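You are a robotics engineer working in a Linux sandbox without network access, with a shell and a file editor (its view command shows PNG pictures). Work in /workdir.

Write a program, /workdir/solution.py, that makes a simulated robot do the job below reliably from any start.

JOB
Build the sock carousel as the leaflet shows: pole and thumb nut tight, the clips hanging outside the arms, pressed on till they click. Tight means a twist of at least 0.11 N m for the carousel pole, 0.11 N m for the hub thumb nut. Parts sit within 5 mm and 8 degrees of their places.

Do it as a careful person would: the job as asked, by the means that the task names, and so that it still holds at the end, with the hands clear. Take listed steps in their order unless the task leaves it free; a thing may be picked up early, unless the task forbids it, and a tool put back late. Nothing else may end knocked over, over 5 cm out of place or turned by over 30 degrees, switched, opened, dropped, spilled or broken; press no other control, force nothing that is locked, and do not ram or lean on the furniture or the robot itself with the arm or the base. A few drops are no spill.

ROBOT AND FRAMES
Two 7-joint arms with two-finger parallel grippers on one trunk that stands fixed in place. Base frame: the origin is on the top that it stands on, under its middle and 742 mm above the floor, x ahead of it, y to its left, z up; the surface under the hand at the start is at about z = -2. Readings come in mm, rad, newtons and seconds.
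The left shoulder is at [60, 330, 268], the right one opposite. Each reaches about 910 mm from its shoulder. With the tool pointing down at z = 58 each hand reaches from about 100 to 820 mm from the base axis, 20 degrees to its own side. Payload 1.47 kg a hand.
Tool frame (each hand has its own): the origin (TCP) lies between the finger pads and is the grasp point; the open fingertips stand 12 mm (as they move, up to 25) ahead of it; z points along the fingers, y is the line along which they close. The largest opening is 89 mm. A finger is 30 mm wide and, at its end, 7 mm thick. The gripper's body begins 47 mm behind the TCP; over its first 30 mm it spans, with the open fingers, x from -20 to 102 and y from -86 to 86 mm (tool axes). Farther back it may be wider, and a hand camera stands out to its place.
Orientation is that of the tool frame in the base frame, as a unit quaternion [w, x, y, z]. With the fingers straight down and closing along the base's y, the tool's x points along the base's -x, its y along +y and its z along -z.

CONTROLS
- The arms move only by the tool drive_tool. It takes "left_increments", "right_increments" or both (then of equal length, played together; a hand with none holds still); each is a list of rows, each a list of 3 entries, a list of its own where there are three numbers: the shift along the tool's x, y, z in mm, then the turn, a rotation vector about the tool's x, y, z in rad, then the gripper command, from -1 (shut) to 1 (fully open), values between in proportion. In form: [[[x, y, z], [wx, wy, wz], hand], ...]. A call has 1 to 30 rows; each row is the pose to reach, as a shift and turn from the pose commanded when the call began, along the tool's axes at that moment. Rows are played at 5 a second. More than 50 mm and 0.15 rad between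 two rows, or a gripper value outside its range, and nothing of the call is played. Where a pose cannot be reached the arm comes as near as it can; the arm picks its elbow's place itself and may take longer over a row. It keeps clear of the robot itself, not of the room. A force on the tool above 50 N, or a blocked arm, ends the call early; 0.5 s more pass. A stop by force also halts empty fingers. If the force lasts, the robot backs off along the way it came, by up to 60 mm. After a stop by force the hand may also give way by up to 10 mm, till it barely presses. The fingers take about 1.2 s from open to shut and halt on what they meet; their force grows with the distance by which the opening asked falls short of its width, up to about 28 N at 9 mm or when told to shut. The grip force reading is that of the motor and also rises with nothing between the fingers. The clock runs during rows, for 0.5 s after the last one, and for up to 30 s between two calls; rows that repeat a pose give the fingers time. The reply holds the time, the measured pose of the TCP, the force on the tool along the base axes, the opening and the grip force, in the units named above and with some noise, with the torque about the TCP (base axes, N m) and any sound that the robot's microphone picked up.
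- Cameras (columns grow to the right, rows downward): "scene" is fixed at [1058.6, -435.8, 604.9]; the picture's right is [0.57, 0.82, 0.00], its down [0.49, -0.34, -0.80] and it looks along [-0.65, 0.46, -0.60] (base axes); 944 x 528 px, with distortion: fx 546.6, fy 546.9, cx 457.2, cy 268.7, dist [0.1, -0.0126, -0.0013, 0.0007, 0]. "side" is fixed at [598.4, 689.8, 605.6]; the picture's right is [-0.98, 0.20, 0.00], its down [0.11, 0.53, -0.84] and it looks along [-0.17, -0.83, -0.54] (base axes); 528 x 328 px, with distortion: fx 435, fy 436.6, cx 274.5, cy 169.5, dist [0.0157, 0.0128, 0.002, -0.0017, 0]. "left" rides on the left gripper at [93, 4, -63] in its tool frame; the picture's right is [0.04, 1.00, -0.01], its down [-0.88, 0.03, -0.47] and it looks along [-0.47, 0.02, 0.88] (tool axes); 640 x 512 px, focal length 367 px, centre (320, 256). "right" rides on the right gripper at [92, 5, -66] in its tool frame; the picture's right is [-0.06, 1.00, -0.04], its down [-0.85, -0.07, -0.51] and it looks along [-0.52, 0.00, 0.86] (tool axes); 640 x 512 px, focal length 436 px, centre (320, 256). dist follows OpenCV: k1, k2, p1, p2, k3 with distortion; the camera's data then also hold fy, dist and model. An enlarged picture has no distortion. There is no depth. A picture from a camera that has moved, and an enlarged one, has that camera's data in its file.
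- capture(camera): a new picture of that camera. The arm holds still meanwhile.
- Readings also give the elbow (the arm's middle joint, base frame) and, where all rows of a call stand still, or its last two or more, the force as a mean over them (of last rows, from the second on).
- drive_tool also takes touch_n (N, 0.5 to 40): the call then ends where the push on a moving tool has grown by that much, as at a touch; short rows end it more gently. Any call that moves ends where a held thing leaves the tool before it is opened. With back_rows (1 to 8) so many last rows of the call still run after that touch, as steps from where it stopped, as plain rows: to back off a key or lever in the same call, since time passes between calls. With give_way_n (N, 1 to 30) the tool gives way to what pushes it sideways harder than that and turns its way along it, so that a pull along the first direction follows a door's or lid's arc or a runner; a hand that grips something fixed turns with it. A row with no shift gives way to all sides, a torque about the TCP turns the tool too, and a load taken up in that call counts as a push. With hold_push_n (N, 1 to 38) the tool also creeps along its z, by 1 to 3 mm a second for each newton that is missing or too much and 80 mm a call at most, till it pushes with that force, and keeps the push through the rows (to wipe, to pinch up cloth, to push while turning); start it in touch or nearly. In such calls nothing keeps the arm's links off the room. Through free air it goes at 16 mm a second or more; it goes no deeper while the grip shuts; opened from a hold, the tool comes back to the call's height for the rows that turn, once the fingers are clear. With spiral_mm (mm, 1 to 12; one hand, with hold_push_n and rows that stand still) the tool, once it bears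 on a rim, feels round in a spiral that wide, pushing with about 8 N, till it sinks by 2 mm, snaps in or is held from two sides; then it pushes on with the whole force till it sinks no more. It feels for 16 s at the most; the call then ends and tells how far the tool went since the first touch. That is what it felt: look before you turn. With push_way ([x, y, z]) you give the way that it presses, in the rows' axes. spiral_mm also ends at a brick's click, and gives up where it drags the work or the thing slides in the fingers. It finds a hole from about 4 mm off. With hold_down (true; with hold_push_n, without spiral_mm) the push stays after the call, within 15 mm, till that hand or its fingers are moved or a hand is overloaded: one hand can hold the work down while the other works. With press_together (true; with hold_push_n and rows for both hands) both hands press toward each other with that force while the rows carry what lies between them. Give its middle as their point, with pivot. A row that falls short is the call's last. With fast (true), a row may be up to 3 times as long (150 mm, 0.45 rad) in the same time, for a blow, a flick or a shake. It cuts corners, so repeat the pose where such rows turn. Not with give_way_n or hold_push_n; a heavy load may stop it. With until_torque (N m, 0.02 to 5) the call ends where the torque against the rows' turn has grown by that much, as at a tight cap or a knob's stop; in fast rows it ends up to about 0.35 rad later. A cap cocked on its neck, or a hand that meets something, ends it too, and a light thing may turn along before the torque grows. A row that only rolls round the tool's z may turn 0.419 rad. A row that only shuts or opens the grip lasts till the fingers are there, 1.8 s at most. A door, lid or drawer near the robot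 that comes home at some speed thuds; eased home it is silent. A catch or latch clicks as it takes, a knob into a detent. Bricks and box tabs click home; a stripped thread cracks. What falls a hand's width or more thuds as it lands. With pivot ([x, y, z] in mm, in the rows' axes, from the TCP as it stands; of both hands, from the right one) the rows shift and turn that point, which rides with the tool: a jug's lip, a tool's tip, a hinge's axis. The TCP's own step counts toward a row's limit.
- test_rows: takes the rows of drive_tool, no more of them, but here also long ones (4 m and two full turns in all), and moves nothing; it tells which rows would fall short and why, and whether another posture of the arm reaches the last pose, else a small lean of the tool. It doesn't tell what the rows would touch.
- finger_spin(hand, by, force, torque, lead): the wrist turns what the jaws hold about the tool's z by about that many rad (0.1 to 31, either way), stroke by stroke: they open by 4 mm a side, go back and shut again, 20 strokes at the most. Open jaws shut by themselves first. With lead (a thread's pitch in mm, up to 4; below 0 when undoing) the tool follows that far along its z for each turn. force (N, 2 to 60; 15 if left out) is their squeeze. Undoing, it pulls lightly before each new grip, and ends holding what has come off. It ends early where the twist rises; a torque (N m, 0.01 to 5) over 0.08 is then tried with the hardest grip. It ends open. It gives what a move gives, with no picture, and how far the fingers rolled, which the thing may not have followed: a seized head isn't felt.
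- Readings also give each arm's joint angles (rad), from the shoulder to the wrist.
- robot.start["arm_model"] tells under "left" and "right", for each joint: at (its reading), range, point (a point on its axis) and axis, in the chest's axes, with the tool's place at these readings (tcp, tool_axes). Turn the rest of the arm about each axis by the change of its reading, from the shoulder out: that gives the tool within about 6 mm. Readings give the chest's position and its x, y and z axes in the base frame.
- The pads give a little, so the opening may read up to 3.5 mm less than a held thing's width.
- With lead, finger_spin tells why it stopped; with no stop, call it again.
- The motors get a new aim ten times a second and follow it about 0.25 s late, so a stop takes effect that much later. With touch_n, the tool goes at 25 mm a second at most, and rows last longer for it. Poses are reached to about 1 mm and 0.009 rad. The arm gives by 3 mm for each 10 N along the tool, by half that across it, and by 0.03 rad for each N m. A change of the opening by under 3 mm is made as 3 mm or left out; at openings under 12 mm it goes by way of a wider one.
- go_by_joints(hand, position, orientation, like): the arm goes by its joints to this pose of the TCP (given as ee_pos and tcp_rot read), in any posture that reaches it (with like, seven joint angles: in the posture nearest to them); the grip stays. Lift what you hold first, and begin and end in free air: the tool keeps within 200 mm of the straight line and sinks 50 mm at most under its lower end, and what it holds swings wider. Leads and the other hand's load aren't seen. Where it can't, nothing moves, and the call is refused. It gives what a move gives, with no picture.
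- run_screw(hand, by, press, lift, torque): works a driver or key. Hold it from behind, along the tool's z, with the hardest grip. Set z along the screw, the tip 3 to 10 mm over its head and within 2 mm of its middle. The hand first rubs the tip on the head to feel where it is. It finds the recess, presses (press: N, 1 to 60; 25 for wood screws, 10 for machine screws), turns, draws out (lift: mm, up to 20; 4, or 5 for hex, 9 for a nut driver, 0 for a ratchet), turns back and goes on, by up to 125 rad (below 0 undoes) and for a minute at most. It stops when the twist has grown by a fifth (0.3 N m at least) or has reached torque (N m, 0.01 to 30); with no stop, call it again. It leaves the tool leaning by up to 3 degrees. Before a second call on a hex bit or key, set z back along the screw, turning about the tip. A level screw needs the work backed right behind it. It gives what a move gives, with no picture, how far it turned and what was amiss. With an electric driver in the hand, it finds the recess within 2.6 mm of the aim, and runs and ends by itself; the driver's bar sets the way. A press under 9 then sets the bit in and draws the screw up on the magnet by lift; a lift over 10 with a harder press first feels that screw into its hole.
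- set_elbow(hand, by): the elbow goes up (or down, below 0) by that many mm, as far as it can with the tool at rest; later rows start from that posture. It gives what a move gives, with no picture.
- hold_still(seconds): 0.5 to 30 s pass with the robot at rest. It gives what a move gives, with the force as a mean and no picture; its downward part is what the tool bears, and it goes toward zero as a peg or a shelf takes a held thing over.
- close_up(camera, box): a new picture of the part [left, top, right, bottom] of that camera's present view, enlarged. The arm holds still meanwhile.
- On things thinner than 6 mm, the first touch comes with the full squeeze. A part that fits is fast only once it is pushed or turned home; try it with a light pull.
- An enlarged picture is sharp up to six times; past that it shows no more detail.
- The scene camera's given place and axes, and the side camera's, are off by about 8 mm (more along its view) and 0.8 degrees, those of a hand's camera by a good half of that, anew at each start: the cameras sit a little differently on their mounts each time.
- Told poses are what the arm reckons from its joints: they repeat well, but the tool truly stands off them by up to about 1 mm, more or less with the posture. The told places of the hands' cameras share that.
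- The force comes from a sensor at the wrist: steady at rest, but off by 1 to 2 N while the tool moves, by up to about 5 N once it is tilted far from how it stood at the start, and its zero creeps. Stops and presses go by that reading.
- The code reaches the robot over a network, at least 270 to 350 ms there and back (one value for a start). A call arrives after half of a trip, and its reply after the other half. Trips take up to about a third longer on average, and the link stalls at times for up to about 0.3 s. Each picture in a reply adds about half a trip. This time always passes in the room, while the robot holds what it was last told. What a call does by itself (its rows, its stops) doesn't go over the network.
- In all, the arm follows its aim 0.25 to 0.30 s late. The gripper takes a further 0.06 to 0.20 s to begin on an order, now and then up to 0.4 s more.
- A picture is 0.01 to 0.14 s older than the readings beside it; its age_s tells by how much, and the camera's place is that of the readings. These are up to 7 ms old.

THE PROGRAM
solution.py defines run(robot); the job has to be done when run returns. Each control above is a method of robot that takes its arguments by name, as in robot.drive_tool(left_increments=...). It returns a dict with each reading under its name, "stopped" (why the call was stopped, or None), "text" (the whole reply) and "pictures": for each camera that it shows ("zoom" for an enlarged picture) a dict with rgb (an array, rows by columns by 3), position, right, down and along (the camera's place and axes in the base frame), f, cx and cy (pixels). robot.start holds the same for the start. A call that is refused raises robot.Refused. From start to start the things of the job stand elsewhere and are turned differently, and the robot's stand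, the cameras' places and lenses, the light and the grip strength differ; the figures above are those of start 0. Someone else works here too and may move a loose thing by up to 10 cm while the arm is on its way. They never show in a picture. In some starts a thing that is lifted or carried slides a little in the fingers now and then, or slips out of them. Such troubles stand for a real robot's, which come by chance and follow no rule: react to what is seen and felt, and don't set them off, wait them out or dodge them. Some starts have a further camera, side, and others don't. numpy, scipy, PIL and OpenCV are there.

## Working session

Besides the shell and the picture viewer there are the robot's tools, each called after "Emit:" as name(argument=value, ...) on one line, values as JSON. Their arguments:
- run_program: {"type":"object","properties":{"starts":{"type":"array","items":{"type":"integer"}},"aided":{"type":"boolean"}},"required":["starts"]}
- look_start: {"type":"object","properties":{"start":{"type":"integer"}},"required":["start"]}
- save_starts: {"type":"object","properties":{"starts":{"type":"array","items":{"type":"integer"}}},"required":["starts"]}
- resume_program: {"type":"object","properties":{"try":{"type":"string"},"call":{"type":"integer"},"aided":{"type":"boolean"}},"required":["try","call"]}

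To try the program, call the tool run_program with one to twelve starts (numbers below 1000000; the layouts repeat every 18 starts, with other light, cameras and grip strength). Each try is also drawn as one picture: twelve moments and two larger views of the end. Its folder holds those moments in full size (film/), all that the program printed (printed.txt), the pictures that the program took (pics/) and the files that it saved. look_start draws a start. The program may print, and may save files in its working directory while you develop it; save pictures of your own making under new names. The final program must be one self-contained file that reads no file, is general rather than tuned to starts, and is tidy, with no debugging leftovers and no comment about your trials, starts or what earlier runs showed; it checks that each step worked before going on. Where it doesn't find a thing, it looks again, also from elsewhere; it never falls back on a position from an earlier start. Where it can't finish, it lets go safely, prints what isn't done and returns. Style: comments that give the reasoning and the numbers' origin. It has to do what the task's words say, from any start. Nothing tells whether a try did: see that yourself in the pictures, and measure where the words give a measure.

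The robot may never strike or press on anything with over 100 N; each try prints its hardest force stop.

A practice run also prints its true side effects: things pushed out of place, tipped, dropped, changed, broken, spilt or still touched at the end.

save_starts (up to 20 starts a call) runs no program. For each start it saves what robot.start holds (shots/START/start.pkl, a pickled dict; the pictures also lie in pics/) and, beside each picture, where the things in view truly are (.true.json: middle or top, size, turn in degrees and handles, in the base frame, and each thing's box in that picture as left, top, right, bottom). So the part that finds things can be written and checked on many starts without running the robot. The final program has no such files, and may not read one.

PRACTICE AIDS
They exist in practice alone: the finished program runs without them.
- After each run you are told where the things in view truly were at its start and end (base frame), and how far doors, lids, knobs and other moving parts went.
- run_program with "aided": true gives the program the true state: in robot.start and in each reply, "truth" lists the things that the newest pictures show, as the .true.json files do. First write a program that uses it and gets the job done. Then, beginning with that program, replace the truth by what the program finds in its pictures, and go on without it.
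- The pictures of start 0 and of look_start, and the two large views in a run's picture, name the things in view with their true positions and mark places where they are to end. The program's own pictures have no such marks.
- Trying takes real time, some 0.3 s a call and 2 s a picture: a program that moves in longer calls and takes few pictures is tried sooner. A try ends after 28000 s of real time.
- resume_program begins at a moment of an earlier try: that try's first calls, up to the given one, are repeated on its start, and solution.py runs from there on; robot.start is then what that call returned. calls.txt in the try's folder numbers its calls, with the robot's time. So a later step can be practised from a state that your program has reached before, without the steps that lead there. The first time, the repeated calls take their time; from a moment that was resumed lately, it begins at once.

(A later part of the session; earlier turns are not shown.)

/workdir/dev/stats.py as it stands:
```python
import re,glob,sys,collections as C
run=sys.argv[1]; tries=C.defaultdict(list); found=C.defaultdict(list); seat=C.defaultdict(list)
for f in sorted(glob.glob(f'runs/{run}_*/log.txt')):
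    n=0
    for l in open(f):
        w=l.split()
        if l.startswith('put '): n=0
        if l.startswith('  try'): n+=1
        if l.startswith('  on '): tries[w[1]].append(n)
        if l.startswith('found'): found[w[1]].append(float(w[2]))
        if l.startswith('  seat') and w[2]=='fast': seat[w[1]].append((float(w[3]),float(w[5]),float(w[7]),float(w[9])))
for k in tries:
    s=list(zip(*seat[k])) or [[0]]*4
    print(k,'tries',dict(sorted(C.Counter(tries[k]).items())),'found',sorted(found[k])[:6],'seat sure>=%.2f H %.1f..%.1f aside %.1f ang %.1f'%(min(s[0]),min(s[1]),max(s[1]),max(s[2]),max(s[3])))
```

```bash
cd /workdir && cat exp/real.py dev/note.py && ls runs | tail -20 && grep -n "Setback\|HEARD.*thud\|STOP" runs/031_start*/log.txt | grep -v "twist rose\|touch" | cut -c1-220 | head -70
```

```text
import time
_build=build; _survey=survey; _add=add_part
DEV['dir']=''
def NOTE(x):
    with open('log.txt','a') as f: f.write(x+'\n')
_print=print
def print(*a):
    x=' '.join(map(str,a)); NOTE(x+' c%d'%DEV['calls'])
    if x.startswith('Setback') and 'hand' in DEV:
        import pickle; pickle.dump(([],'base',np.eye(4),STATE(DEV['hand'])),open('lookc%d.pkl'%DEV['calls'],'wb'))
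    if x[0]!=' ': _print(x[:110].replace('Setback: ',''))
def survey(hand):
    DEV['hand']=hand; DEV['t0']=time.time(); DEV['hand']=_survey(hand); return DEV['hand']
_call=Hand.call
def call(self,control,**k):
    r=_call(self,control,**k); DEV['t']=r['t']
    if r['stopped'] and control!='finger_spin': print('  STOP',control,r['stopped'],self.T[:3,3].round(),self.force)
    if r.get('heard'): print('  HEARD',r['heard'])
    return r
Hand.call=call
def CLOCK(): return 't %d real %d'%(DEV['t'],time.time()-DEV['t0'])
_LOOK=LOOK; _init=Hand.__init__
class Spy:
    def __init__(s,r): s.r=r; DEV['calls']=0
    def __getattr__(s,n):
        f=getattr(s.r,n)
        if n in('start','Refused'): return f
        def g(**k):
            try: r=f(**k)
            except s.r.Refused as e:
                NOTE('  REFUSED %s %s'%(n,str(e)[:150])); raise
            DEV['calls']+=1
            if n in('capture','close_up'): DEV['truth']=r.get('truth')
            return r
        return g
NAMES={'arm hub':'hub','hub cover':'cover','carousel arm':'arm','carousel pole':'pole','hub thumb nut':'nut','sock clip':'clip'}
def LOOK(views,kind,T):
    m=apply(T,kind.shape.middle); tr=[t for t in DEV.get('truth') or [] if NAMES.get(t['name'])==kind.name]; x=''
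    if tr: t=min(tr,key=lambda t:norm(m-t['centre'])); x=' E%s %d/%d'%(np.round(m-t['centre'],1),np.arccos(np.clip(T[2,2],-1,1))/DEG+.5,t['tilt'])
    x+=''.join(' yaw%d'%t['yaw'] for t in DEV.get('truth') or [] if t['name']=='arm hub' and kind.name in('arm','clip','nut'))
    return _LOOK(views,kind,T)+' c%d'%DEV['calls']+x
_run0=run
def run(robot): _run0(Spy(robot))
def note(*a):
    def f(x):
        if isinstance(x,(float,np.floating)): return '%.2f'%x if abs(x)<10 else '%.1f'%x
        if isinstance(x,np.ndarray): return '['+' '.join('%.1f'%v for v in x.ravel())+']'
        if isinstance(x,(list,tuple)): return '('+' '.join(f(v) for v in x)+')'
        return str(x)
    NOTE(' '.join(f(x) for x in a))
NOTE=print

DEV=dict(n=0,dir=None)
def LOOK(views,kind,T):
    import pickle
    if DEV['dir'] is None: return ''
    DEV['n']+=1
    P=[dict(jpg=cv2.imencode('.jpg',v.rgb,[cv2.IMWRITE_JPEG_QUALITY,97,cv2.IMWRITE_JPEG_SAMPLING_FACTOR,cv2.IMWRITE_JPEG_SAMPLING_FACTOR_444])[1],position=v.told[:3,3],along=v.told[:3,2],right=v.told[:3,0],f=v.f,cx=v.centre[0],cy=v.centre[1],white=v.white,T=v.T,blockers=[(s.T,s.half,s.round) for s in v.blockers]) for v in views]
    pickle.dump((P,kind.name,T,STATE(DEV['hand'])),open(DEV['dir']+'look%d.pkl'%DEV['n'],'wb'))
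    return '#%d'%DEV['n']
def STATE(h):
    sc=h.scene; ix=lambda p: None if p is None or p not in sc.parts else sc.parts.index(p)
    return dict(sc={k:getattr(sc,k) for k in ('scale','table','board','leaflet')},furniture=[(s.T,s.half,s.round) for s in sc.furniture],main=h.name,
        parts=[(p.kind.name,p.T,p.state,ix(p.parent),p.seat,p.taken_from) for p in sc.parts],
        hands={x.name:dict({k:getattr(x,k) for k in ('T','q','gap','grip','fix','white','hold','calibrated','mount','aim')},load=ix(x.load)) for x in (h,h.other)})
def RESTORE(st,sc,hands=()):
    sc.__dict__.update(st['sc']); sc.kinds=make_kinds(sc.scale); sc.furniture=[Solid(*x) for x in st['furniture']]
    sc.parts=[Part(sc.kinds[p[0]],p[1],p[2]) for p in st['parts']]
    for p,x in zip(sc.parts,st['parts']): p.parent,p.seat,p.taken_from=None if x[3] is None else sc.parts[x[3]],x[4],x[5]
    for h in hands:
        h.__dict__.update(st['hands'][h.name]); h.load=None if h.load is None else sc.parts[h.load]
    return sc
def CLOCK(): return ''
028_start85
028_start86
029_probe
030_probe
031_start100
031_start103
031_start104
031_start87
031_start88
031_start89
031_start91
031_start92
031_start93
031_start95
031_start98
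031_start99
032_probe
033_probe
034_probe
035_probe
runs/031_start100/log.txt:435:Setback: the fingers did not get the cover. c726
runs/031_start100/log.txt:441:Setback: the cover is not where it was. c746
runs/031_start100/log.txt:450:  STOP drive_tool stopped in row 6 (right hand): the force on the tool changed by as much as was asked; the commanded pose now lies on the row's line, as far along as the tool got [ 292. -33
runs/031_start100/log.txt:710:Setback: the clip slipped out of the fingers. c1124
runs/031_start103/log.txt:42:  STOP drive_tool stopped in row 16 (right hand): the force on the tool changed by as much as was asked; the commanded pose now lies on the row's line, as far along as the tool got [241. -34.
runs/031_start103/log.txt:672:  HEARD thud c1000
runs/031_start103/log.txt:686:Setback: the fingers missed the clip. c1018
runs/031_start103/log.txt:695:Setback: the clip is not on its seat. c1024
runs/031_start104/log.txt:45:  STOP drive_tool stopped in row 16 (right hand): the force on the tool changed by as much as was asked; the commanded pose now lies on the row's line, as far along as the tool got [327. -66.
runs/031_start104/log.txt:484:Setback: the nut has been moved. c754
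runs/031_start104/log.txt:492:Setback: the nut is not where it was. c770
runs/031_start87/log.txt:891:  HEARD thud c1226
runs/031_start87/log.txt:906:Setback: the fingers missed the clip. c1245
runs/031_start87/log.txt:917:Setback: the clip is not on its seat. c1251
runs/031_start91/log.txt:371:  STOP drive_tool stopped in row 5 (right hand): the force on the tool changed by as much as was asked; the commanded pose now lies on the row's line, as far along as the tool got [ 182. -346
runs/031_start91/log.txt:373:Setback: the fingers did not get the arm. c583
runs/031_start91/log.txt:379:Setback: there is no way to take the arm. c601
runs/031_start91/log.txt:387:  STOP drive_tool stopped in row 4 (right hand): the force on the tool changed by as much as was asked; the commanded pose now lies on the row's line, as far along as the tool got [ 182. -346
runs/031_start91/log.txt:389:Setback: the fingers did not get the arm. c624
runs/031_start91/log.txt:398:  STOP drive_tool stopped in row 17 (left hand): the force on the tool changed by as much as was asked; the commanded pose now lies on the row's line, as far along as the tool got [204. -78. 
runs/031_start91/log.txt:550:Setback: the clip slipped out of the fingers. c906
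runs/031_start93/log.txt:381:  STOP drive_tool stopped in row 6 (right hand): the force on the tool changed by as much as was asked; the commanded pose now lies on the row's line, as far along as the tool got [ 154. -230
runs/031_start93/log.txt:390:Setback: the fingers did not get the arm. c620
runs/031_start93/log.txt:402:Setback: the fingers did not get the arm. c639
runs/031_start93/log.txt:404:  STOP drive_tool stopped in row 16 (right hand): the force on the tool changed by as much as was asked; the commanded pose now lies on the row's line, as far along as the tool got [178. -59.
runs/031_start93/log.txt:544:Setback: there is no way to take the clip. c866
runs/031_start93/log.txt:738:Setback: there is no way to take the clip. c1098
runs/031_start93/log.txt:747:Setback: there is no way to take the clip. c1111
runs/031_start93/log.txt:756:Setback: there is no way to take the clip. c1123
runs/031_start93/log.txt:765:Setback: there is no way to take the clip. c1136
runs/031_start93/log.txt:774:Setback: there is no way to take the clip. c1148
runs/031_start93/log.txt:783:Setback: there is no way to take the clip. c1161
runs/031_start93/log.txt:792:Setback: there is no way to take the clip. c1173
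runs/031_start93/log.txt:801:Setback: there is no way to take the clip. c1186
runs/031_start93/log.txt:810:Setback: there is no way to take the clip. c1198
runs/031_start95/log.txt:338:  STOP drive_tool stopped in row 1 (right hand): the force on the tool passed its limit at 50 N (the readings are from after the stop); the commanded pose is now the measured one [ 532. -348.
runs/031_start95/log.txt:340:Setback: the fingers missed the arm. c506
runs/031_start95/log.txt:371:Setback: the arm is not where it was. c565
runs/031_start95/log.txt:379:Setback: the arm is not where it was. c583
runs/031_start95/log.txt:381:  STOP drive_tool stopped in row 9 (left hand): the force on the tool changed by as much as was asked; the commanded pose now lies on the row's line, as far along as the tool got [ 163. -212.
runs/031_start95/log.txt:382:  HEARD thud c591
runs/031_start95/log.txt:459:Setback: there is no free way for the arm. c718
runs/031_start95/log.txt:472:Setback: the fingers did not get the arm. c738
runs/031_start95/log.txt:474:  STOP drive_tool stopped in row 16 (right hand): the force on the tool changed by as much as was asked; the commanded pose now lies on the row's line, as far along as the tool got [294. -62.
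runs/031_start98/log.txt:39:  STOP drive_tool stopped in row 17 (right hand): the force on the tool changed by as much as was asked; the commanded pose now lies on the row's line, as far along as the tool got [ 175. -108
runs/031_start98/log.txt:438:Setback: the cover slipped out of the fingers. c697
runs/031_start99/log.txt:426:Setback: the cover has been moved. c629
```

```bash
cd /workdir && grep -h "on clip\|pressed clip" runs/031_start*/log.txt | cut -c1-200 | awk '{print}' | head -90
```

```text
  on clip H -5.55 [2.9 -3.1 36.0] 
  pressed clip H -4.19 [2.4 -2.1 27.8] snap
  on clip H -5.56 [-0.5 4.4 36.1] 
  pressed clip H -5.47 [-0.6 3.0 28.5] snap
  on clip H -1.23 [-4.9 0.9 21.0] snap
  pressed clip H -3.82 [-5.3 -3.3 27.7] snap
  on clip H -4.10 [0.4 -0.1 15.6] snap
  on clip H -2.99 [-0.7 -3.3 15.7] snap
  on clip H -3.29 [-0.2 0.6 15.2] snap
  on clip H -2.92 [0.3 0.4 16.5] snap
  on clip H -1.12 [-7.7 -1.5 22.8] snap
  on clip H -3.96 [-4.8 3.5 36.6] 
  pressed clip H -8.16 [-4.6 3.0 30.5] 
  on clip H -5.93 [1.8 -3.6 35.8] 
  pressed clip H -4.71 [1.4 -2.8 30.0] snap
  on clip H -6.08 [-3.1 3.5 24.0] snap
  on clip H -5.20 [-1.8 -3.2 19.6] snap
  on clip H -5.81 [1.1 1.6 21.5] snap
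  on clip H -3.83 [-4.6 1.5 20.1] snap
  on clip H -5.27 [1.5 0.0 20.1] snap
  on clip H -4.70 [-4.6 -2.3 20.0] snap
  on clip H -1.95 [-1.1 -1.8 21.1] snap
  on clip H -3.43 [-1.8 2.9 29.5] snap
  on clip H -4.30 [-0.1 1.1 17.1] snap
  on clip H 0.70 [-5.6 -1.1 22.7] snap
  on clip H -4.94 [2.4 -0.4 24.1] snap
  on clip H -9.17 [-3.5 -2.9 19.8] snap
  on clip H -3.99 [-1.3 1.7 26.1] snap
  on clip H -6.21 [0.2 -6.3 36.9] 
  pressed clip H -8.03 [-0.6 -3.4 30.1] 
  on clip H -4.08 [1.7 -3.0 23.4] snap
  on clip H -7.36 [1.9 2.5 24.9] snap
  on clip H -5.12 [-6.5 -0.4 25.0] snap
  on clip H -3.98 [0.0 -0.4 15.1] snap
  on clip H -3.82 [-5.2 -4.1 29.4] snap
  on clip H -3.26 [0.3 -1.0 14.4] snap
  on clip H -4.15 [-2.1 2.7 26.2] snap
  on clip H -5.03 [1.0 1.5 20.6] snap
  on clip H -5.19 [2.1 -1.2 24.3] snap
  on clip H -2.49 [-5.2 0.5 22.4] snap
  on clip H -7.42 [-2.3 -3.7 29.0] snap
  on clip H -4.39 [-0.3 2.5 20.3] snap
  on clip H -5.35 [0.5 -2.7 22.4] snap
  on clip H -3.39 [0.3 1.5 22.9] snap
  on clip H -3.62 [-0.6 -0.2 13.8] snap
  on clip H -4.25 [0.6 -1.9 21.3] snap
  on clip H -4.83 [-5.8 -0.6 23.0] snap
  on clip H -3.51 [-2.8 3.2 15.5] snap
  on clip H -0.43 [-2.1 -4.1 25.6] snap
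  on clip H -3.93 [2.3 1.0 18.9] snap
  on clip H -2.13 [-3.8 1.7 24.3] snap
  on clip H -5.97 [2.1 -1.4 22.1] snap
  on clip H -5.25 [-7.7 -2.2 27.9] snap
  on clip H -4.76 [-1.5 -3.2 29.2] snap
  on clip H -3.03 [-0.1 0.9 16.6] snap
  on clip H -2.52 [-0.1 0.4 15.0] snap
  on clip H -1.67 [-6.1 0.9 21.0] snap
  on clip H -5.66 [1.8 -1.3 21.6] snap
  on clip H -4.65 [0.5 2.0 19.3] snap
  on clip H -3.79 [-4.3 -1.5 19.2] snap
  on clip H -5.91 [-5.1 1.7 23.9] snap
  on clip H -1.85 [0.3 1.1 18.3] snap
  on clip H -4.35 [3.9 -2.5 35.7] 
  pressed clip H -6.43 [3.5 -2.0 30.4] snap
  on clip H -4.14 [-4.5 -3.3 29.2] snap
  on clip H -4.76 [-2.7 3.4 29.5] snap
  on clip H -6.57 [1.1 -3.2 24.5] snap
  on clip H -4.29 [0.0 2.0 18.9] snap
  on clip H -3.88 [-6.8 -0.2 28.4] snap
  on clip H -5.73 [2.8 0.2 35.8] 
  pressed clip H -2.44 [2.2 0.1 25.6] snap
  on clip H -2.64 [-3.2 -2.7 18.6] snap
  on clip H -4.89 [-3.6 4.4 28.2] snap
  on clip H -6.15 [1.3 -2.2 21.4] snap
  on clip H -8.01 [2.3 2.4 25.5] snap
  on clip H -3.63 [-4.7 0.3 21.6] snap
  on clip H -3.18 [0.9 -0.7 13.5] snap
  on clip H -7.40 [-5.9 -2.0 29.2] snap
  on clip H -6.51 [-1.2 3.5 25.8] snap
  on clip H -3.18 [-1.7 -4.0 29.0] snap
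```

```bash
cd /workdir && sed -n 325,400p runs/031_start95/log.txt | cut -c1-260; echo ......; sed -n 450,480p runs/031_start95/log.txt | cut -c1-260
```

```text
    . 9.69 [-0.2 0.0 9.3] [0.8 1.1]
  try (0 0) H 10.2 of 15.0 [-0.2 0.0 9.3] at [-0.1 -0.8]
    . 3.19 [-0.2 0.0 9.3] [0.0 0.0]
    . 1.59 [-0.3 0.0 11.0] [0.1 0.2]
    . -0.91 [-0.1 -0.7 11.3] [0.7 0.1]
  on arm H 6.09 [-0.1 -0.7 11.3] 
    . 17.7 [0.0 0.0 0.0] [0.0 0.0]
    . 15.9 [0.2 0.5 2.7] [0.8 0.3]
    . 15.7 [0.3 -0.1 6.4] [0.9 0.5]
    . 15.4 [-1.2 0.6 10.4] [1.0 0.5]
    . 15.3 [-1.6 0.6 13.7] [1.3 0.5]
    . 12.6 [-2.2 0.8 15.2] [1.0 1.2]
    . 10.9 [-2.3 0.6 16.2] [1.2 1.3]
  STOP drive_tool stopped in row 1 (right hand): the force on the tool passed its limit at 50 N (the readings are from after the stop); the commanded pose is now the measured one [ 532. -348.  243.] [-0.1  0.3  2.6] c504
  pressed arm H -0.21 [0.0 0.5 1.7] 
Setback: the fingers missed the arm. c506
  turn 2.00 25.9
  refit [0.1 -0.3 0.2] [-0.3 1.5 0.5] (0.73 0.68 0.59)
  seat arm set 0.88 H -0.11 aside 0.91 angle 1.63 #51 c512 E[-0.4 -1.4  0.2] 2/2 yaw145
    . 12.6 [0.0 0.0 0.0] [0.0 0.0]
    . 8.75 [0.1 -0.1 0.0] [-0.2 -0.3]
    . 7.95 [-0.3 -0.1 2.6] [0.3 -0.3]
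    . 7.85 [-1.7 -0.6 7.5] [0.5 -0.1]
    . 7.85 [-2.9 0.1 12.0] [0.6 -0.2]
    . 7.85 [-3.6 -0.5 16.5] [0.6 0.0]
    . 7.75 [-4.0 0.5 20.6] [0.7 -0.1]
    . 7.75 [-2.9 0.8 24.2] [0.6 -0.2]
    . 7.75 [-3.1 0.2 28.0] [0.5 -0.2]
    . 7.85 [-2.4 -0.6 30.5] [0.5 -0.1]
    . 7.75 [-3.9 0.2 36.2] [0.5 -0.2]
    . 7.75 [-2.9 -0.4 37.0] [0.4 -0.2]
    . 7.85 [-2.2 0.7 38.3] [0.3 -0.3]
  pressed arm H -0.15 [-2.2 0.7 38.3] 
  turn 0.00 42.6
  refit [0.1 -0.0 -0.2] [0.2 0.6 0.2] (0.64 0.68 0.72)
  seat arm fast 0.85 H 0.18 aside 0.95 angle 2.05 #52 c536 E[-0.  -1.4 -0.2] 2/2 yaw146
  refit [-0.0 0.0 0.0] [0.0 0.0 0.0] (0.62)
  watcher [0.3 -0.1 -0.2] 0.62 #53 c537 E[-1.6  1.2 -0.4] 3/3 yaw146
  refit [-0.0 0.0 0.0] [-0.0 -0.0 -0.0] (0.55)
  watcher [0.3 -0.2 -0.3] 0.55 #54 c538 E[-1.6  1.2 -0.4] 3/3 yaw146
== done arm t 939 real 2262
inspect arm 3 0.82 moved 1.01 0.02 [147.5 -259.4 10.2] up -1.00 #55 c544 E[ 0.5 -0.4  0.2] 175/175 yaw146
seize arm left cost 3.53 grasp [93.9 0.0 -13.4] [-0.7 0.0 0.7] [0.7 0.0 0.7] w 11.2 tool z [-0.2 -0.6 -0.8]
  shut [0.5 -0.1 0.1] gap 11.2 [0.2 1.4 2.4]
  REFUSED go_by_joints it found no way there; nothing moved
inspect arm 3 0.16 moved 4.16 0.02 [437.9 17.5 399.4] up -0.20 #56 c565 E[-4.1 13.5  2.4] 101/111 yaw146
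Setback: the arm is not where it was. c565
  turn 0.00 70.6
  refit [-0.1 0.2 0.3] [0.4 0.2 -0.1] (0.62 0.66 0.65)
  refit [-0.0 -0.0 -0.0] [0.0 0.0 -0.0] (0.63)
  watcher [0.0 0.1 0.4] 0.63 #57 c573 E[-1.8  1.4 -0.1] 3/3 yaw146
  refit [0.0 -0.0 -0.0] [-0.0 -0.0 -0.0] (0.54)
  watcher [-0.3 0.1 0.0] 0.54 #58 c574 E[-1.8  1.4 -0.1] 3/3 yaw146
inspect arm 3 0.13 moved 4.77 0.13 [434.0 14.0 399.0] up -0.11 #59 c583 E[-8. 11.  3.] 96/111 yaw146
Setback: the arm is not where it was. c583
set down arm left [161.5 -212.0 33.6]
  STOP drive_tool stopped in row 9 (left hand): the force on the tool changed by as much as was asked; the commanded pose now lies on the row's line, as far along as the tool got [ 163. -212.   54.] [1.1 2.4 1.5] c590
  HEARD thud c591
  turn 22.0 25.0
  refit [-0.1 0.3 -0.2] [-0.4 -0.2 0.0] (0.59 0.61 0.65)
  refit [0.0 -0.0 0.0] [0.0 0.0 0.0] (0.55)
  watcher [-0.6 0.6 -0.3] 0.55 #60 c603 E[-2.6  1.5 -0.2] 3/3 yaw168
  refit [0.0 -0.0 0.0] [0.0 -0.0 0.0] (0.54)
  watcher [-0.5 0.1 -0.5] 0.54 #61 c604 E[-2.6  1.5 -0.2] 3/3 yaw168
inspect arm 3 0.78 moved 0.78 0.03 [200.2 -303.9 13.9] up 0.01 #62 c611 E[ 0.2 -0.9 -0.1] 89/90 yaw168
seize arm right cost 5.19 grasp [0.0 27.8 -12.6] [-0.0 -0.9 0.5] [-0.0 -0.5 -0.9] w 7.48 tool z [-0.5 -0.0 -0.9]
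  still there 0.77 51 [0.2 0.5 0.1]
  shut [-0.3 -0.0 -0.5] gap 7.60 [0.0 -0.6 1.5]
  hold arm 1 0 0.65 15 [0.2 -0.0 0.2] 0.05 slid 0.70 13 [1.9 0.1 -2.0] 2.95
  held 0.65 [0.2 -0.0 0.2] 0.05 #63 c619 E[ 0.8 -0.1  0.2] 89/90 yaw168
  hold arm 1 0 0.57 18 [0.0 -0.0 0.0] 0.07 slid 0.65 15 [-0.0 -0.0 -0.1] 1.56
  held 0.57 [0.0 -0.0 0.0] 0.07 #64 c621 E[-0.3 -0.5  0.3] 64/65 yaw168
seize arm left cost 2.91 grasp [78.9 0.0 22.7] [-0.7 0.0 -0.7] [-0.7 0.0 0.7] w 11.2 tool z [0.2 -0.8 -0.5]
  shut [0.5 -0.2 -0.2] gap 11.2 [0.3 2.7 3.9]
inspect arm 3 0.76 moved 1.01 0.02 [296.3 41.9 427.9] up 0.86 #65 c636 E[ 1.3 -1.1 -0.1] 31/31 yaw168
seize arm right cost 2.23 grasp [22.4 0.0 25.5] [0.4 0.0 -0.9] [-0.9 0.0 -0.4] w 11.2 tool z [0.4 0.5 -0.7]
......
inspect arm 3 0.72 moved 38.9 1.59 [168.2 -277.2 3.4] up 0.01 #72 c702 E[ 0.2 -1.2  0.4] 89/90 yaw165
seize arm right cost 5.09 grasp [-0.0 -19.0 -21.9] [0.0 0.5 0.9] [0.0 0.9 -0.5] w 7.48 tool z [-0.6 0.2 -0.8]
  still there 0.81 53 [0.1 0.3 0.3]
  shut [-0.3 -0.1 0.0] gap 7.60 [0.4 -0.5 1.4]
  hold arm 1 0 0.03 23 [0.0 0.0 0.0] 0.01 SLID 0.64 8 [2.1 -0.0 2.5] 1.51
  held 0.64 [2.1 -0.0 2.5] 1.51 #73 c710 E[ 0.5 -0.4 -0.5] 111/90 yaw165
  hold arm 1 0 0.37 31 [-0.1 0.1 -0.1] 0.03 slid 0.57 19 [-0.7 -0.0 -2.1] 2.89
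  held 0.37 [-0.1 0.1 -0.1] 0.03 #74 c713 E[ 0.8 -1.2 -0.2] 113/106 yaw165
seize arm left cost 2.91 grasp [78.9 0.0 22.7] [-0.7 0.0 -0.7] [-0.7 0.0 0.7] w 11.2 tool z [0.2 -0.9 -0.4]
Setback: there is no free way for the arm. c718
  turn 0.00 24.9
  refit [0.0 0.8 0.4] [0.6 -0.9 0.4] (0.55 0.58 0.57)
  refit [0.0 -0.0 -0.0] [0.0 0.0 0.0] (0.51)
  watcher [-0.0 0.8 0.3] 0.51 #75 c727 E[ 1.3  0.4 -0.5] 2/2 yaw165
  refit [0.0 -0.0 0.0] [-0.0 -0.0 -0.0] (0.47)
  watcher [-0.3 0.6 -0.3] 0.47 #76 c728 E[ 1.3  0.4 -0.5] 2/2 yaw165
  hold arm 1 0 0.19 39 [-0.1 -0.0 -0.1] 0.04 SLID 0.52 22 [-1.4 -0.0 -0.1] 1.78
  held 0.52 [-1.4 -0.0 -0.1] 1.78 #77 c729 E[-0.2 -1.3  1.4] 134/115 yaw165
  hold arm 1 0 0.38 29 [0.1 0.2 0.1] 0.02 slid 0.61 18 [0.5 0.2 -1.3] 4.37
  held 0.38 [0.1 0.2 0.1] 0.02 #78 c731 E[-0.5 -1.1  0.8] 98/85 yaw165
seize arm left cost 2.93 grasp [78.9 0.0 22.7] [-0.7 0.0 -0.7] [-0.7 0.0 0.7] w 11.2 tool z [-0.0 -0.9 -0.4]
  shut [-0.1 -0.4 -0.5] gap 13.7 [0.0 2.1 4.4]
Setback: the fingers did not get the arm. c738
set down arm right [293.9 -61.6 46.3]
  STOP drive_tool stopped in row 16 (right hand): the force on the tool changed by as much as was asked; the commanded pose now lies on the row's line, as far along as the tool got [294. -62.  40.] [0.1 0.2 1.6] c741
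  turn 0.00 27.3
  refit [-0.2 -0.4 -0.3] [-0.0 0.2 0.5] (0.52 0.55 0.54)
  refit [-0.0 0.0 0.0] [-0.0 -0.0 -0.0] (0.51)
  watcher [0.2 -0.6 -0.1] 0.51 #79 c750 E[ 0.6 -0.1 -0.8] 2/2 yaw165
  refit [-0.0 0.0 0.0] [-0.0 -0.0 -0.0] (0.44)
  watcher [0.0 -0.2 -0.2] 0.44 #80 c751 E[ 0.6 -0.1 -0.8] 2/2 yaw165
```

```bash
cd /workdir && sed -n 365,402p runs/031_start91/log.txt | cut -c1-300; echo ......; sed -n 376,408p runs/031_start93/log.txt | cut -c1-300
```

```text
  refit [0.0 -0.0 0.0] [-0.0 0.0 -0.0] (0.61)
  watcher [-0.4 0.2 -0.9] 0.61 #50 c567 E[ 1.1  0.6 -1.1] 1/0 yaw128
== done arm t 1073 real 2613
inspect arm 3 0.80 moved 0.86 0.01 [167.4 -305.0 10.2] up -0.01 #51 c576 E[-0.6  0.   0.2] 90/90 yaw128
seize arm right cost 5.35 grasp [0.0 26.7 -5.6] [-0.0 -0.9 -0.5] [-0.0 -0.5 0.9] w 7.62 tool z [-0.5 -0.2 -0.9]
  still there 0.77 54 [0.0 -0.1 0.3]
  STOP drive_tool stopped in row 5 (right hand): the force on the tool changed by as much as was asked; the commanded pose now lies on the row's line, as far along as the tool got [ 182. -346.   45.] [-0.7  0.3  0.6] c581
  shut [-0.4 -0.6 9.2] gap 16.8 [-0.7 0.3 0.6]
Setback: the fingers did not get the arm. c583
  turn 0.00 44.1
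  refit [0.0 -0.1 0.0] [-0.3 0.2 -0.0] (0.63 0.68 0.60)
  refit [0.0 -0.0 0.0] [-0.0 0.0 -0.0] (0.59)
  watcher [-0.6 0.5 -0.2] 0.59 #52 c592 E[ 1.2  0.6 -1.2] 1/0 yaw128
inspect arm 3 0.77 moved 0.42 0.01 [167.6 -305.1 10.1] up -0.00 #53 c601 E[-0.4 -0.1  0.1] 90/90 yaw128
Setback: there is no way to take the arm. c601
  turn 0.00 44.0
  refit [-0.1 0.4 0.1] [0.5 -0.1 0.1] (0.64 0.65 0.66)
  refit [0.0 -0.0 0.0] [-0.0 0.0 -0.0] (0.61)
  watcher [-0.3 0.4 -0.3] 0.61 #54 c608 E[ 1.   0.8 -0.7] 0/0 yaw128
inspect arm 3 0.77 moved 0.21 0.00 [167.4 -305.1 10.2] up -0.01 #55 c617 E[-0.6 -0.1  0.2] 90/90 yaw128
seize arm right cost 5.34 grasp [0.0 26.7 -5.6] [-0.0 -0.9 -0.5] [-0.0 -0.5 0.9] w 7.62 tool z [-0.5 -0.2 -0.9]
  still there 0.76 53 [0.1 -0.3 0.3]
  STOP drive_tool stopped in row 4 (right hand): the force on the tool changed by as much as was asked; the commanded pose now lies on the row's line, as far along as the tool got [ 182. -346.   45.] [-0.9  0.5  1.1] c622
  shut [-0.4 -0.4 9.9] gap 16.8 [-0.9 0.5 1.1]
Setback: the fingers did not get the arm. c624
  turn 0.00 39.4
  refit [0.0 -0.4 0.3] [-0.2 0.1 -0.1] (0.63 0.66 0.59)
  refit [0.0 -0.0 0.0] [-0.0 0.0 -0.0] (0.59)
  watcher [-0.6 0.2 -0.1] 0.59 #56 c633 E[ 1.1  0.5 -0.6] 1/0 yaw128
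inspect arm 3 0.74 moved 0.19 0.00 [167.3 -305.0 10.2] up -0.01 #57 c642 E[-0.7 -0.   0.2] 91/90 yaw128
seize arm left cost 4.28 grasp [0.0 26.7 -5.6] [-0.0 -0.9 -0.5] [-0.0 -0.5 0.9] w 7.62 tool z [-0.5 -0.2 -0.9]
  shut [0.5 0.1 0.5] gap 7.50 [0.2 -1.0 0.6]
set down arm left [203.2 -76.8 30.4]
  STOP drive_tool stopped in row 17 (left hand): the force on the tool changed by as much as was asked; the commanded pose now lies on the row's line, as far along as the tool got [204. -78.  27.] [ 0.9 -0.3  1.1] c654
inspect arm 3 0.85 moved 3.14 0.02 [248.3 -66.5 2.3] up 0.00 #58 c664 E[1.3 1.5 2.3] 90/90 yaw128
seize arm left cost 2.37 grasp [51.2 20.9 4.8] [-0.0 -1.0 0.0] [1.0 -0.0 0.0] w 9.52 tool z [0.0 0.0 -1.0]
  shut [0.0 -0.6 -0.1] gap 9.50 [0.5 -0.3 0.7]
inspect arm 3 0.77 moved 3.62 0.02 [335.3 -0.9 238.6] up 0.60 #59 c681 E[-0.7  0.1  0.6] 53/54 yaw128
......
  watcher [-0.2 0.3 -0.9] 0.59 #49 c594 E[ 0.8 -0.3 -0.5] 0/0 yaw-154
== done arm t 1099 real 2737
inspect arm 3 0.83 moved 3.64 0.30 [150.5 -276.4 -2.8] up -0.02 #50 c602 E[0.5 0.6 0.2] 91/90 yaw-154
seize arm right cost 5.69 grasp [0.0 26.4 -16.9] [-0.0 -0.7 0.7] [-0.0 -0.7 -0.7] w 7.93 tool z [-0.5 -0.1 -0.8]
  still there 0.73 50 [0.3 -0.0 -0.0]
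  STOP drive_tool stopped in row 6 (right hand): the force on the tool changed by as much as was asked; the commanded pose now lies on the row's line, as far along as the tool got [ 154. -230.   27.] [-0.6  0.2  0.3] c607
  shut [-0.2 0.4 0.6] gap 7.90 [-0.7 0.2 -0.1]
  hold arm 1 0 0.11 37 [0.1 -0.0 0.1] 0.00 SLID 0.50 30 [6.7 -0.3 -5.1] 10.6
  held 0.50 [6.7 -0.3 -5.1] 10.6 #51 c610 E[4.3 1.1 2.6] 113/91 yaw-154
  REFUSED go_by_joints it found no way there; nothing moved
  hold arm 1 0 0.42 36 [0.2 -0.0 0.2] 0.04 slid 0.51 31 [1.1 -0.0 0.3] 2.38
  held 0.42 [0.2 -0.0 0.2] 0.04 #52 c613 E[ 0.6 -4.9  3.1] 122/137 yaw-154
seize arm left cost 2.83 grasp [71.2 0.0 11.3] [-0.7 0.0 -0.7] [-0.7 0.0 0.7] w 11.9 tool z [-0.4 -0.9 0.0]
  shut [0.1 -0.2 -0.6] gap 14.3 [1.6 -0.4 0.4]
Setback: the fingers did not get the arm. c620
  turn 0.00 57.9
  refit [-0.0 -0.1 -0.3] [0.9 -0.1 0.5] (0.71 0.67 0.71)
  refit [0.0 0.0 -0.0] [-0.0 0.0 0.0] (0.56)
  watcher [-0.0 -0.0 0.2] 0.56 #53 c628 E[ 1.3 -0.6 -1.8] 1/0 yaw-154
  hold arm 1 0 0.37 40 [-0.2 0.3 -0.1] 0.07 slid 0.60 24 [1.9 0.4 -2.8] 3.60
  held 0.37 [-0.2 0.3 -0.1] 0.07 #54 c629 E[-3.9  1.4  3.6] 139/118 yaw-154
  REFUSED go_by_joints it found no way there; nothing moved
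  hold arm 1 0 0.38 38 [-0.1 -0.3 -0.1] 0.01 slid 0.60 24 [2.7 -0.3 -3.9] 3.21
  held 0.38 [-0.1 -0.3 -0.1] 0.01 #55 c632 E[-2.8 -4.6  0.9] 97/83 yaw-154
seize arm left cost 2.79 grasp [71.2 0.0 11.3] [-0.7 0.0 -0.7] [-0.7 0.0 0.7] w 11.9 tool z [-0.0 -0.9 -0.4]
  shut [0.1 0.1 0.1] gap 14.3 [3.0 -1.1 2.4]
Setback: the fingers did not get the arm. c639
set down arm right [178.0 -60.2 36.6]
  STOP drive_tool stopped in row 16 (right hand): the force on the tool changed by as much as was asked; the commanded pose now lies on the row's line, as far along as the tool got [178. -59.  32.] [-0.3  0.2 -0.1] c643
  turn 0.00 50.4
  refit [-0.0 0.0 -0.2] [-0.5 -0.1 -0.3] (0.77 0.68 0.60)
  refit [0.0 0.0 0.0] [-0.0 0.0 -0.0] (0.58)
  watcher [-0.0 -0.0 -0.4] 0.58 #56 c653 E[ 0.9 -0.4 -1.5] 1/0 yaw-154
```

```bash
cd /workdir && grep -v "^    \. " runs/031_start87/log.txt | awk '/#94 /,/#106 /' | cut -c1-200; python3 dev/stats.py 031 | tail -30
```

```text
  seat clip fast 0.74 H -0.02 aside 0.64 angle 1.01 #94 c1030 E[-0.4 -0.2 -0.6] 0/0 yaw-14
== done clip t 1819 real 4315
inspect clip 3 0.70 moved 0.81 0.03 [661.0 -178.1 34.2] up 1.00 #95 c1037 E[-1.  -0.1  0.2] 2/2 yaw-14
seize clip right cost 2.37 grasp [16.0 0.0 27.3] [-0.5 0.0 -0.9] [0.9 0.0 -0.5] w 13.9 tool z [-0.1 0.5 -0.9]
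  still there 0.84 121 [0.7 0.3 0.0]
  shut [0.0 0.1 -0.4] gap 14.0 [0.0 -0.2 0.7]
  hold clip 1 0 0.44 46 [-0.1 -0.2 -0.1] 0.03 slid 0.65 27 [-2.4 -0.3 1.8] 0.59
  held 0.44 [-0.1 -0.2 -0.1] 0.03 #96 c1045 E[ 0.3 -0.8  0.4] 2/2 yaw-14
put clip 0.44 tool z [-0.1 0.5 -0.9] q [-0.1 0.2 0.0 1.8 0.5 1.4 1.1]
  refit [0.0 0.0 0.0] [-0.1 0.0 -0.2] (0.67 0.76)
  hold clip 2 1 0.57 44 [-0.2 -0.1 -0.1] 0.20 slid 0.60 40 [-0.7 -0.1 0.2] 0.26
  held 0.52 [-0.2 -0.1 -0.1] 0.44 #97 c1049 E[ 0.5 -0.4  0.2] 0/0 yaw-14
  refit [0.0 0.0 0.0] [-0.1 0.0 0.0] (0.61 0.77)
  hold clip 2 1 0.56 45 [-0.2 0.4 0.0] 0.32 SLID 0.64 37 [-1.8 0.5 1.9] 0.34
  held 0.61 [-1.8 0.5 1.9] 0.46 #98 c1052 E[-0.8  1.8 -0.6] 1/0 yaw-14
  refit [-0.0 0.0 0.0] [-0.0 0.0 0.0] (0.61 0.77)
  hold clip 2 1 0.67 35 [-0.2 -0.3 -0.2] 0.23 slid 0.67 34 [0.4 -0.3 -0.9] 0.24
  held 0.68 [-0.2 -0.3 -0.3] 0.39 #99 c1055 E[-0.6  1.7 -0.4] 0/0 yaw-14
  try (0 0) H 5.65 of 6.93 [-0.5 -0.1 5.2] at [0.7 0.5]
  refit [-0.0 0.0 -0.0] [-0.0 0.0 0.0] (0.60 0.74)
  hold clip 2 1 0.67 40 [0.2 -0.1 0.2] 0.13 slid 0.62 47 [0.5 -0.1 0.0] 0.26
  held 0.67 [0.2 -0.1 0.3] 0.21 #100 c1066 E[-0.1  2.1  0.1] 0/0 yaw-14
  try (0 0) H 5.33 of 6.93 [0.1 -0.8 5.5] at [0.7 0.2]
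  try (1 0) H 5.33 of 6.93 [-0.5 1.2 5.6] at [1.5 0.7]
  try (-1 0) H 5.43 of 6.93 [-1.3 0.0 5.7] at [0.0 0.4]
  refit [0.0 0.0 -0.0] [-0.0 0.0 -0.0] (0.62 0.73)
  hold clip 2 1 0.67 41 [-0.1 0.0 0.0] 0.09 slid 0.71 34 [1.3 -0.0 -2.1] 0.90
  held 0.67 [-0.1 0.1 0.1] 0.15 #101 c1092 E[-0.4  1.7  0. ] 0/0 yaw-14
  try (0 0) H 5.30 of 6.93 [-0.4 -0.3 5.3] at [0.9 0.3]
  try (0 1) H 5.70 of 6.93 [-0.3 -0.3 4.2] at [0.6 1.2]
  try (0 -1) H 5.30 of 6.93 [-0.1 -0.4 5.6] at [0.6 -0.3]
  refit [0.0 0.0 -0.0] [-0.0 0.0 0.0] (0.60 0.74)
  hold clip 2 1 0.71 36 [-0.1 -0.1 -0.0] 0.08 slid 0.74 32 [0.1 -0.1 -0.6] 0.58
  held 0.71 [-0.0 -0.1 -0.1] 0.16 #102 c1117 E[-0.7  1.9 -0.6] 0/0 yaw-14
  try (1 1) H 5.40 of 6.93 [-0.7 -0.1 5.2] at [1.5 2.0]
  try (-1 -1) H 5.60 of 6.93 [0.9 -0.9 4.1] at [-0.2 -0.5]
  try (1 -1) H 5.20 of 6.93 [-0.6 -0.3 5.7] at [1.9 -0.5]
  try (-1 1) H 5.40 of 6.93 [-0.6 -0.5 5.6] at [-0.1 1.5]
  refit [-0.0 0.0 0.0] [0.0 -0.0 0.0] (0.59 0.72)
  hold clip 2 1 0.68 38 [-0.1 -0.0 -0.0] 0.12 slid 0.67 38 [0.6 -0.1 -0.9] 0.20
  held 0.66 [-0.0 -0.0 -0.0] 0.19 #103 c1149 E[ 0.   2.2 -0.4] 0/0 yaw-14
  try (2 0) H 5.60 of 6.93 [0.0 -0.3 4.9] at [2.2 0.4]
  try (-2 0) H 5.80 of 6.93 [0.1 -0.3 4.1] at [-1.2 0.3]
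  try (3 0) H 5.20 of 6.93 [-0.3 -0.1 5.0] at [3.1 0.7]
  try (-3 0) H 5.40 of 6.93 [0.2 -0.3 5.0] at [-2.0 0.3]
  refit [-0.0 0.0 0.0] [-0.0 0.0 0.0] (0.59 0.73)
  hold clip 2 1 0.75 31 [-0.1 0.1 0.0] 0.27 slid 0.68 38 [0.5 0.0 -0.5] 0.28
  held 0.73 [-0.0 -0.0 0.0] 0.36 #104 c1180 E[-0.1  2.4 -0.1] 0/1 yaw-14
  try (0 2) H 5.49 of 6.93 [-0.9 -0.2 4.6] at [0.5 2.4]
  try (0 -2) H 5.59 of 6.93 [-0.7 -0.3 5.4] at [0.9 -1.1]
  try (2 1) H 5.49 of 6.93 [-0.5 -0.4 5.3] at [2.5 1.5]
  try (-2 -1) H 5.39 of 6.93 [0.0 -0.4 5.5] at [-1.2 -0.4]
  try (2 -1) H -0.91 of 6.93 [-0.1 -0.1 0.0] at [2.3 -0.8]
  on clip H -6.21 [0.2 -6.3 36.9] 
  HEARD thud c1226
  pressed clip H -8.03 [-0.6 -3.4 30.1] 
Setback: the fingers missed the clip. c1245
  refit [-0.2 0.4 0.2] [0.1 0.1 0.6] (0.40 0.39 0.43)
  turn 2.00 4.92
  refit [-0.0 0.1 -0.1] [0.1 0.0 -0.1] (0.63 0.63 0.68)
  swing 0.80 0.07 [-0.0 -0.1 -0.2]
  swing 0.77 4.80 [-0.7 9.8 0.2]
  swing 0.77 -0.41 [0.0 -0.2 0.5]
  swing 0.63 -0.43 [0.0 0.9 -0.3]
  swing 0.91 -0.24 [0.0 -0.4 0.0]
  swing 0.86 -1.83 [0.0 -0.1 -0.2]
  seat clip set 0.24 H 5.69 aside 0.48 angle 2.16 #105 c1251 E[-67.7 -81.1   6. ] 2/0 yaw-12
Setback: the clip is not on its seat. c1251
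  refit [0.0 0.0 0.2] [-0.1 -0.1 -0.0] (0.72 0.70 0.68)
  swing 0.83 0.00 [0.0 -0.0 -0.1]
  swing 0.77 4.82 [0.1 -0.1 -0.0]
  swing 0.79 -0.41 [-0.0 0.0 0.1]
  swing 0.64 -0.36 [-0.0 0.1 -0.1]
  swing 0.90 -0.24 [-0.0 -0.1 -0.0]
  swing 0.86 -1.69 [-0.0 0.1 0.0]
found clip 0.69 [531.8 -237.0 18.2] -0.26
inspect clip 3 0.73 moved 0.92 0.05 [531.2 -237.5 18.2] up -0.25 #106 c1277 E[-0.8 -0.5  0.2] 105/105 yaw-12
pole tries {1: 11, 7: 1} found [0.48, 0.57, 0.57, 0.58, 0.64, 0.64] seat sure>=0.78 H -0.5..0.5 aside 0.5 ang 0.2
hub tries {1: 11, 2: 1} found [] seat sure>=0.93 H 0.4..0.8 aside 0.7 ang 0.3
arm tries {1: 68, 2: 4} found [0.5, 0.62, 0.68, 0.69, 0.69, 0.7] seat sure>=0.80 H -0.7..0.5 aside 4.8 ang 4.3
cover tries {1: 10, 2: 2} found [0.9, 0.91, 0.92, 0.92, 0.93, 0.93] seat sure>=0.90 H 0.0..0.8 aside 0.9 ang 0.7
nut tries {1: 12} found [0.86, 0.87, 0.89, 0.9, 0.91, 0.92] seat sure>=0.79 H 0.1..0.8 aside 0.6 ang 1.2
clip tries {1: 66, 2: 2, 3: 1, 4: 2, 20: 1} found [0.59, 0.61, 0.61, 0.63, 0.63, 0.64] seat sure>=0.62 H -1.4..0.9 aside 1.4 ang 5.1
```

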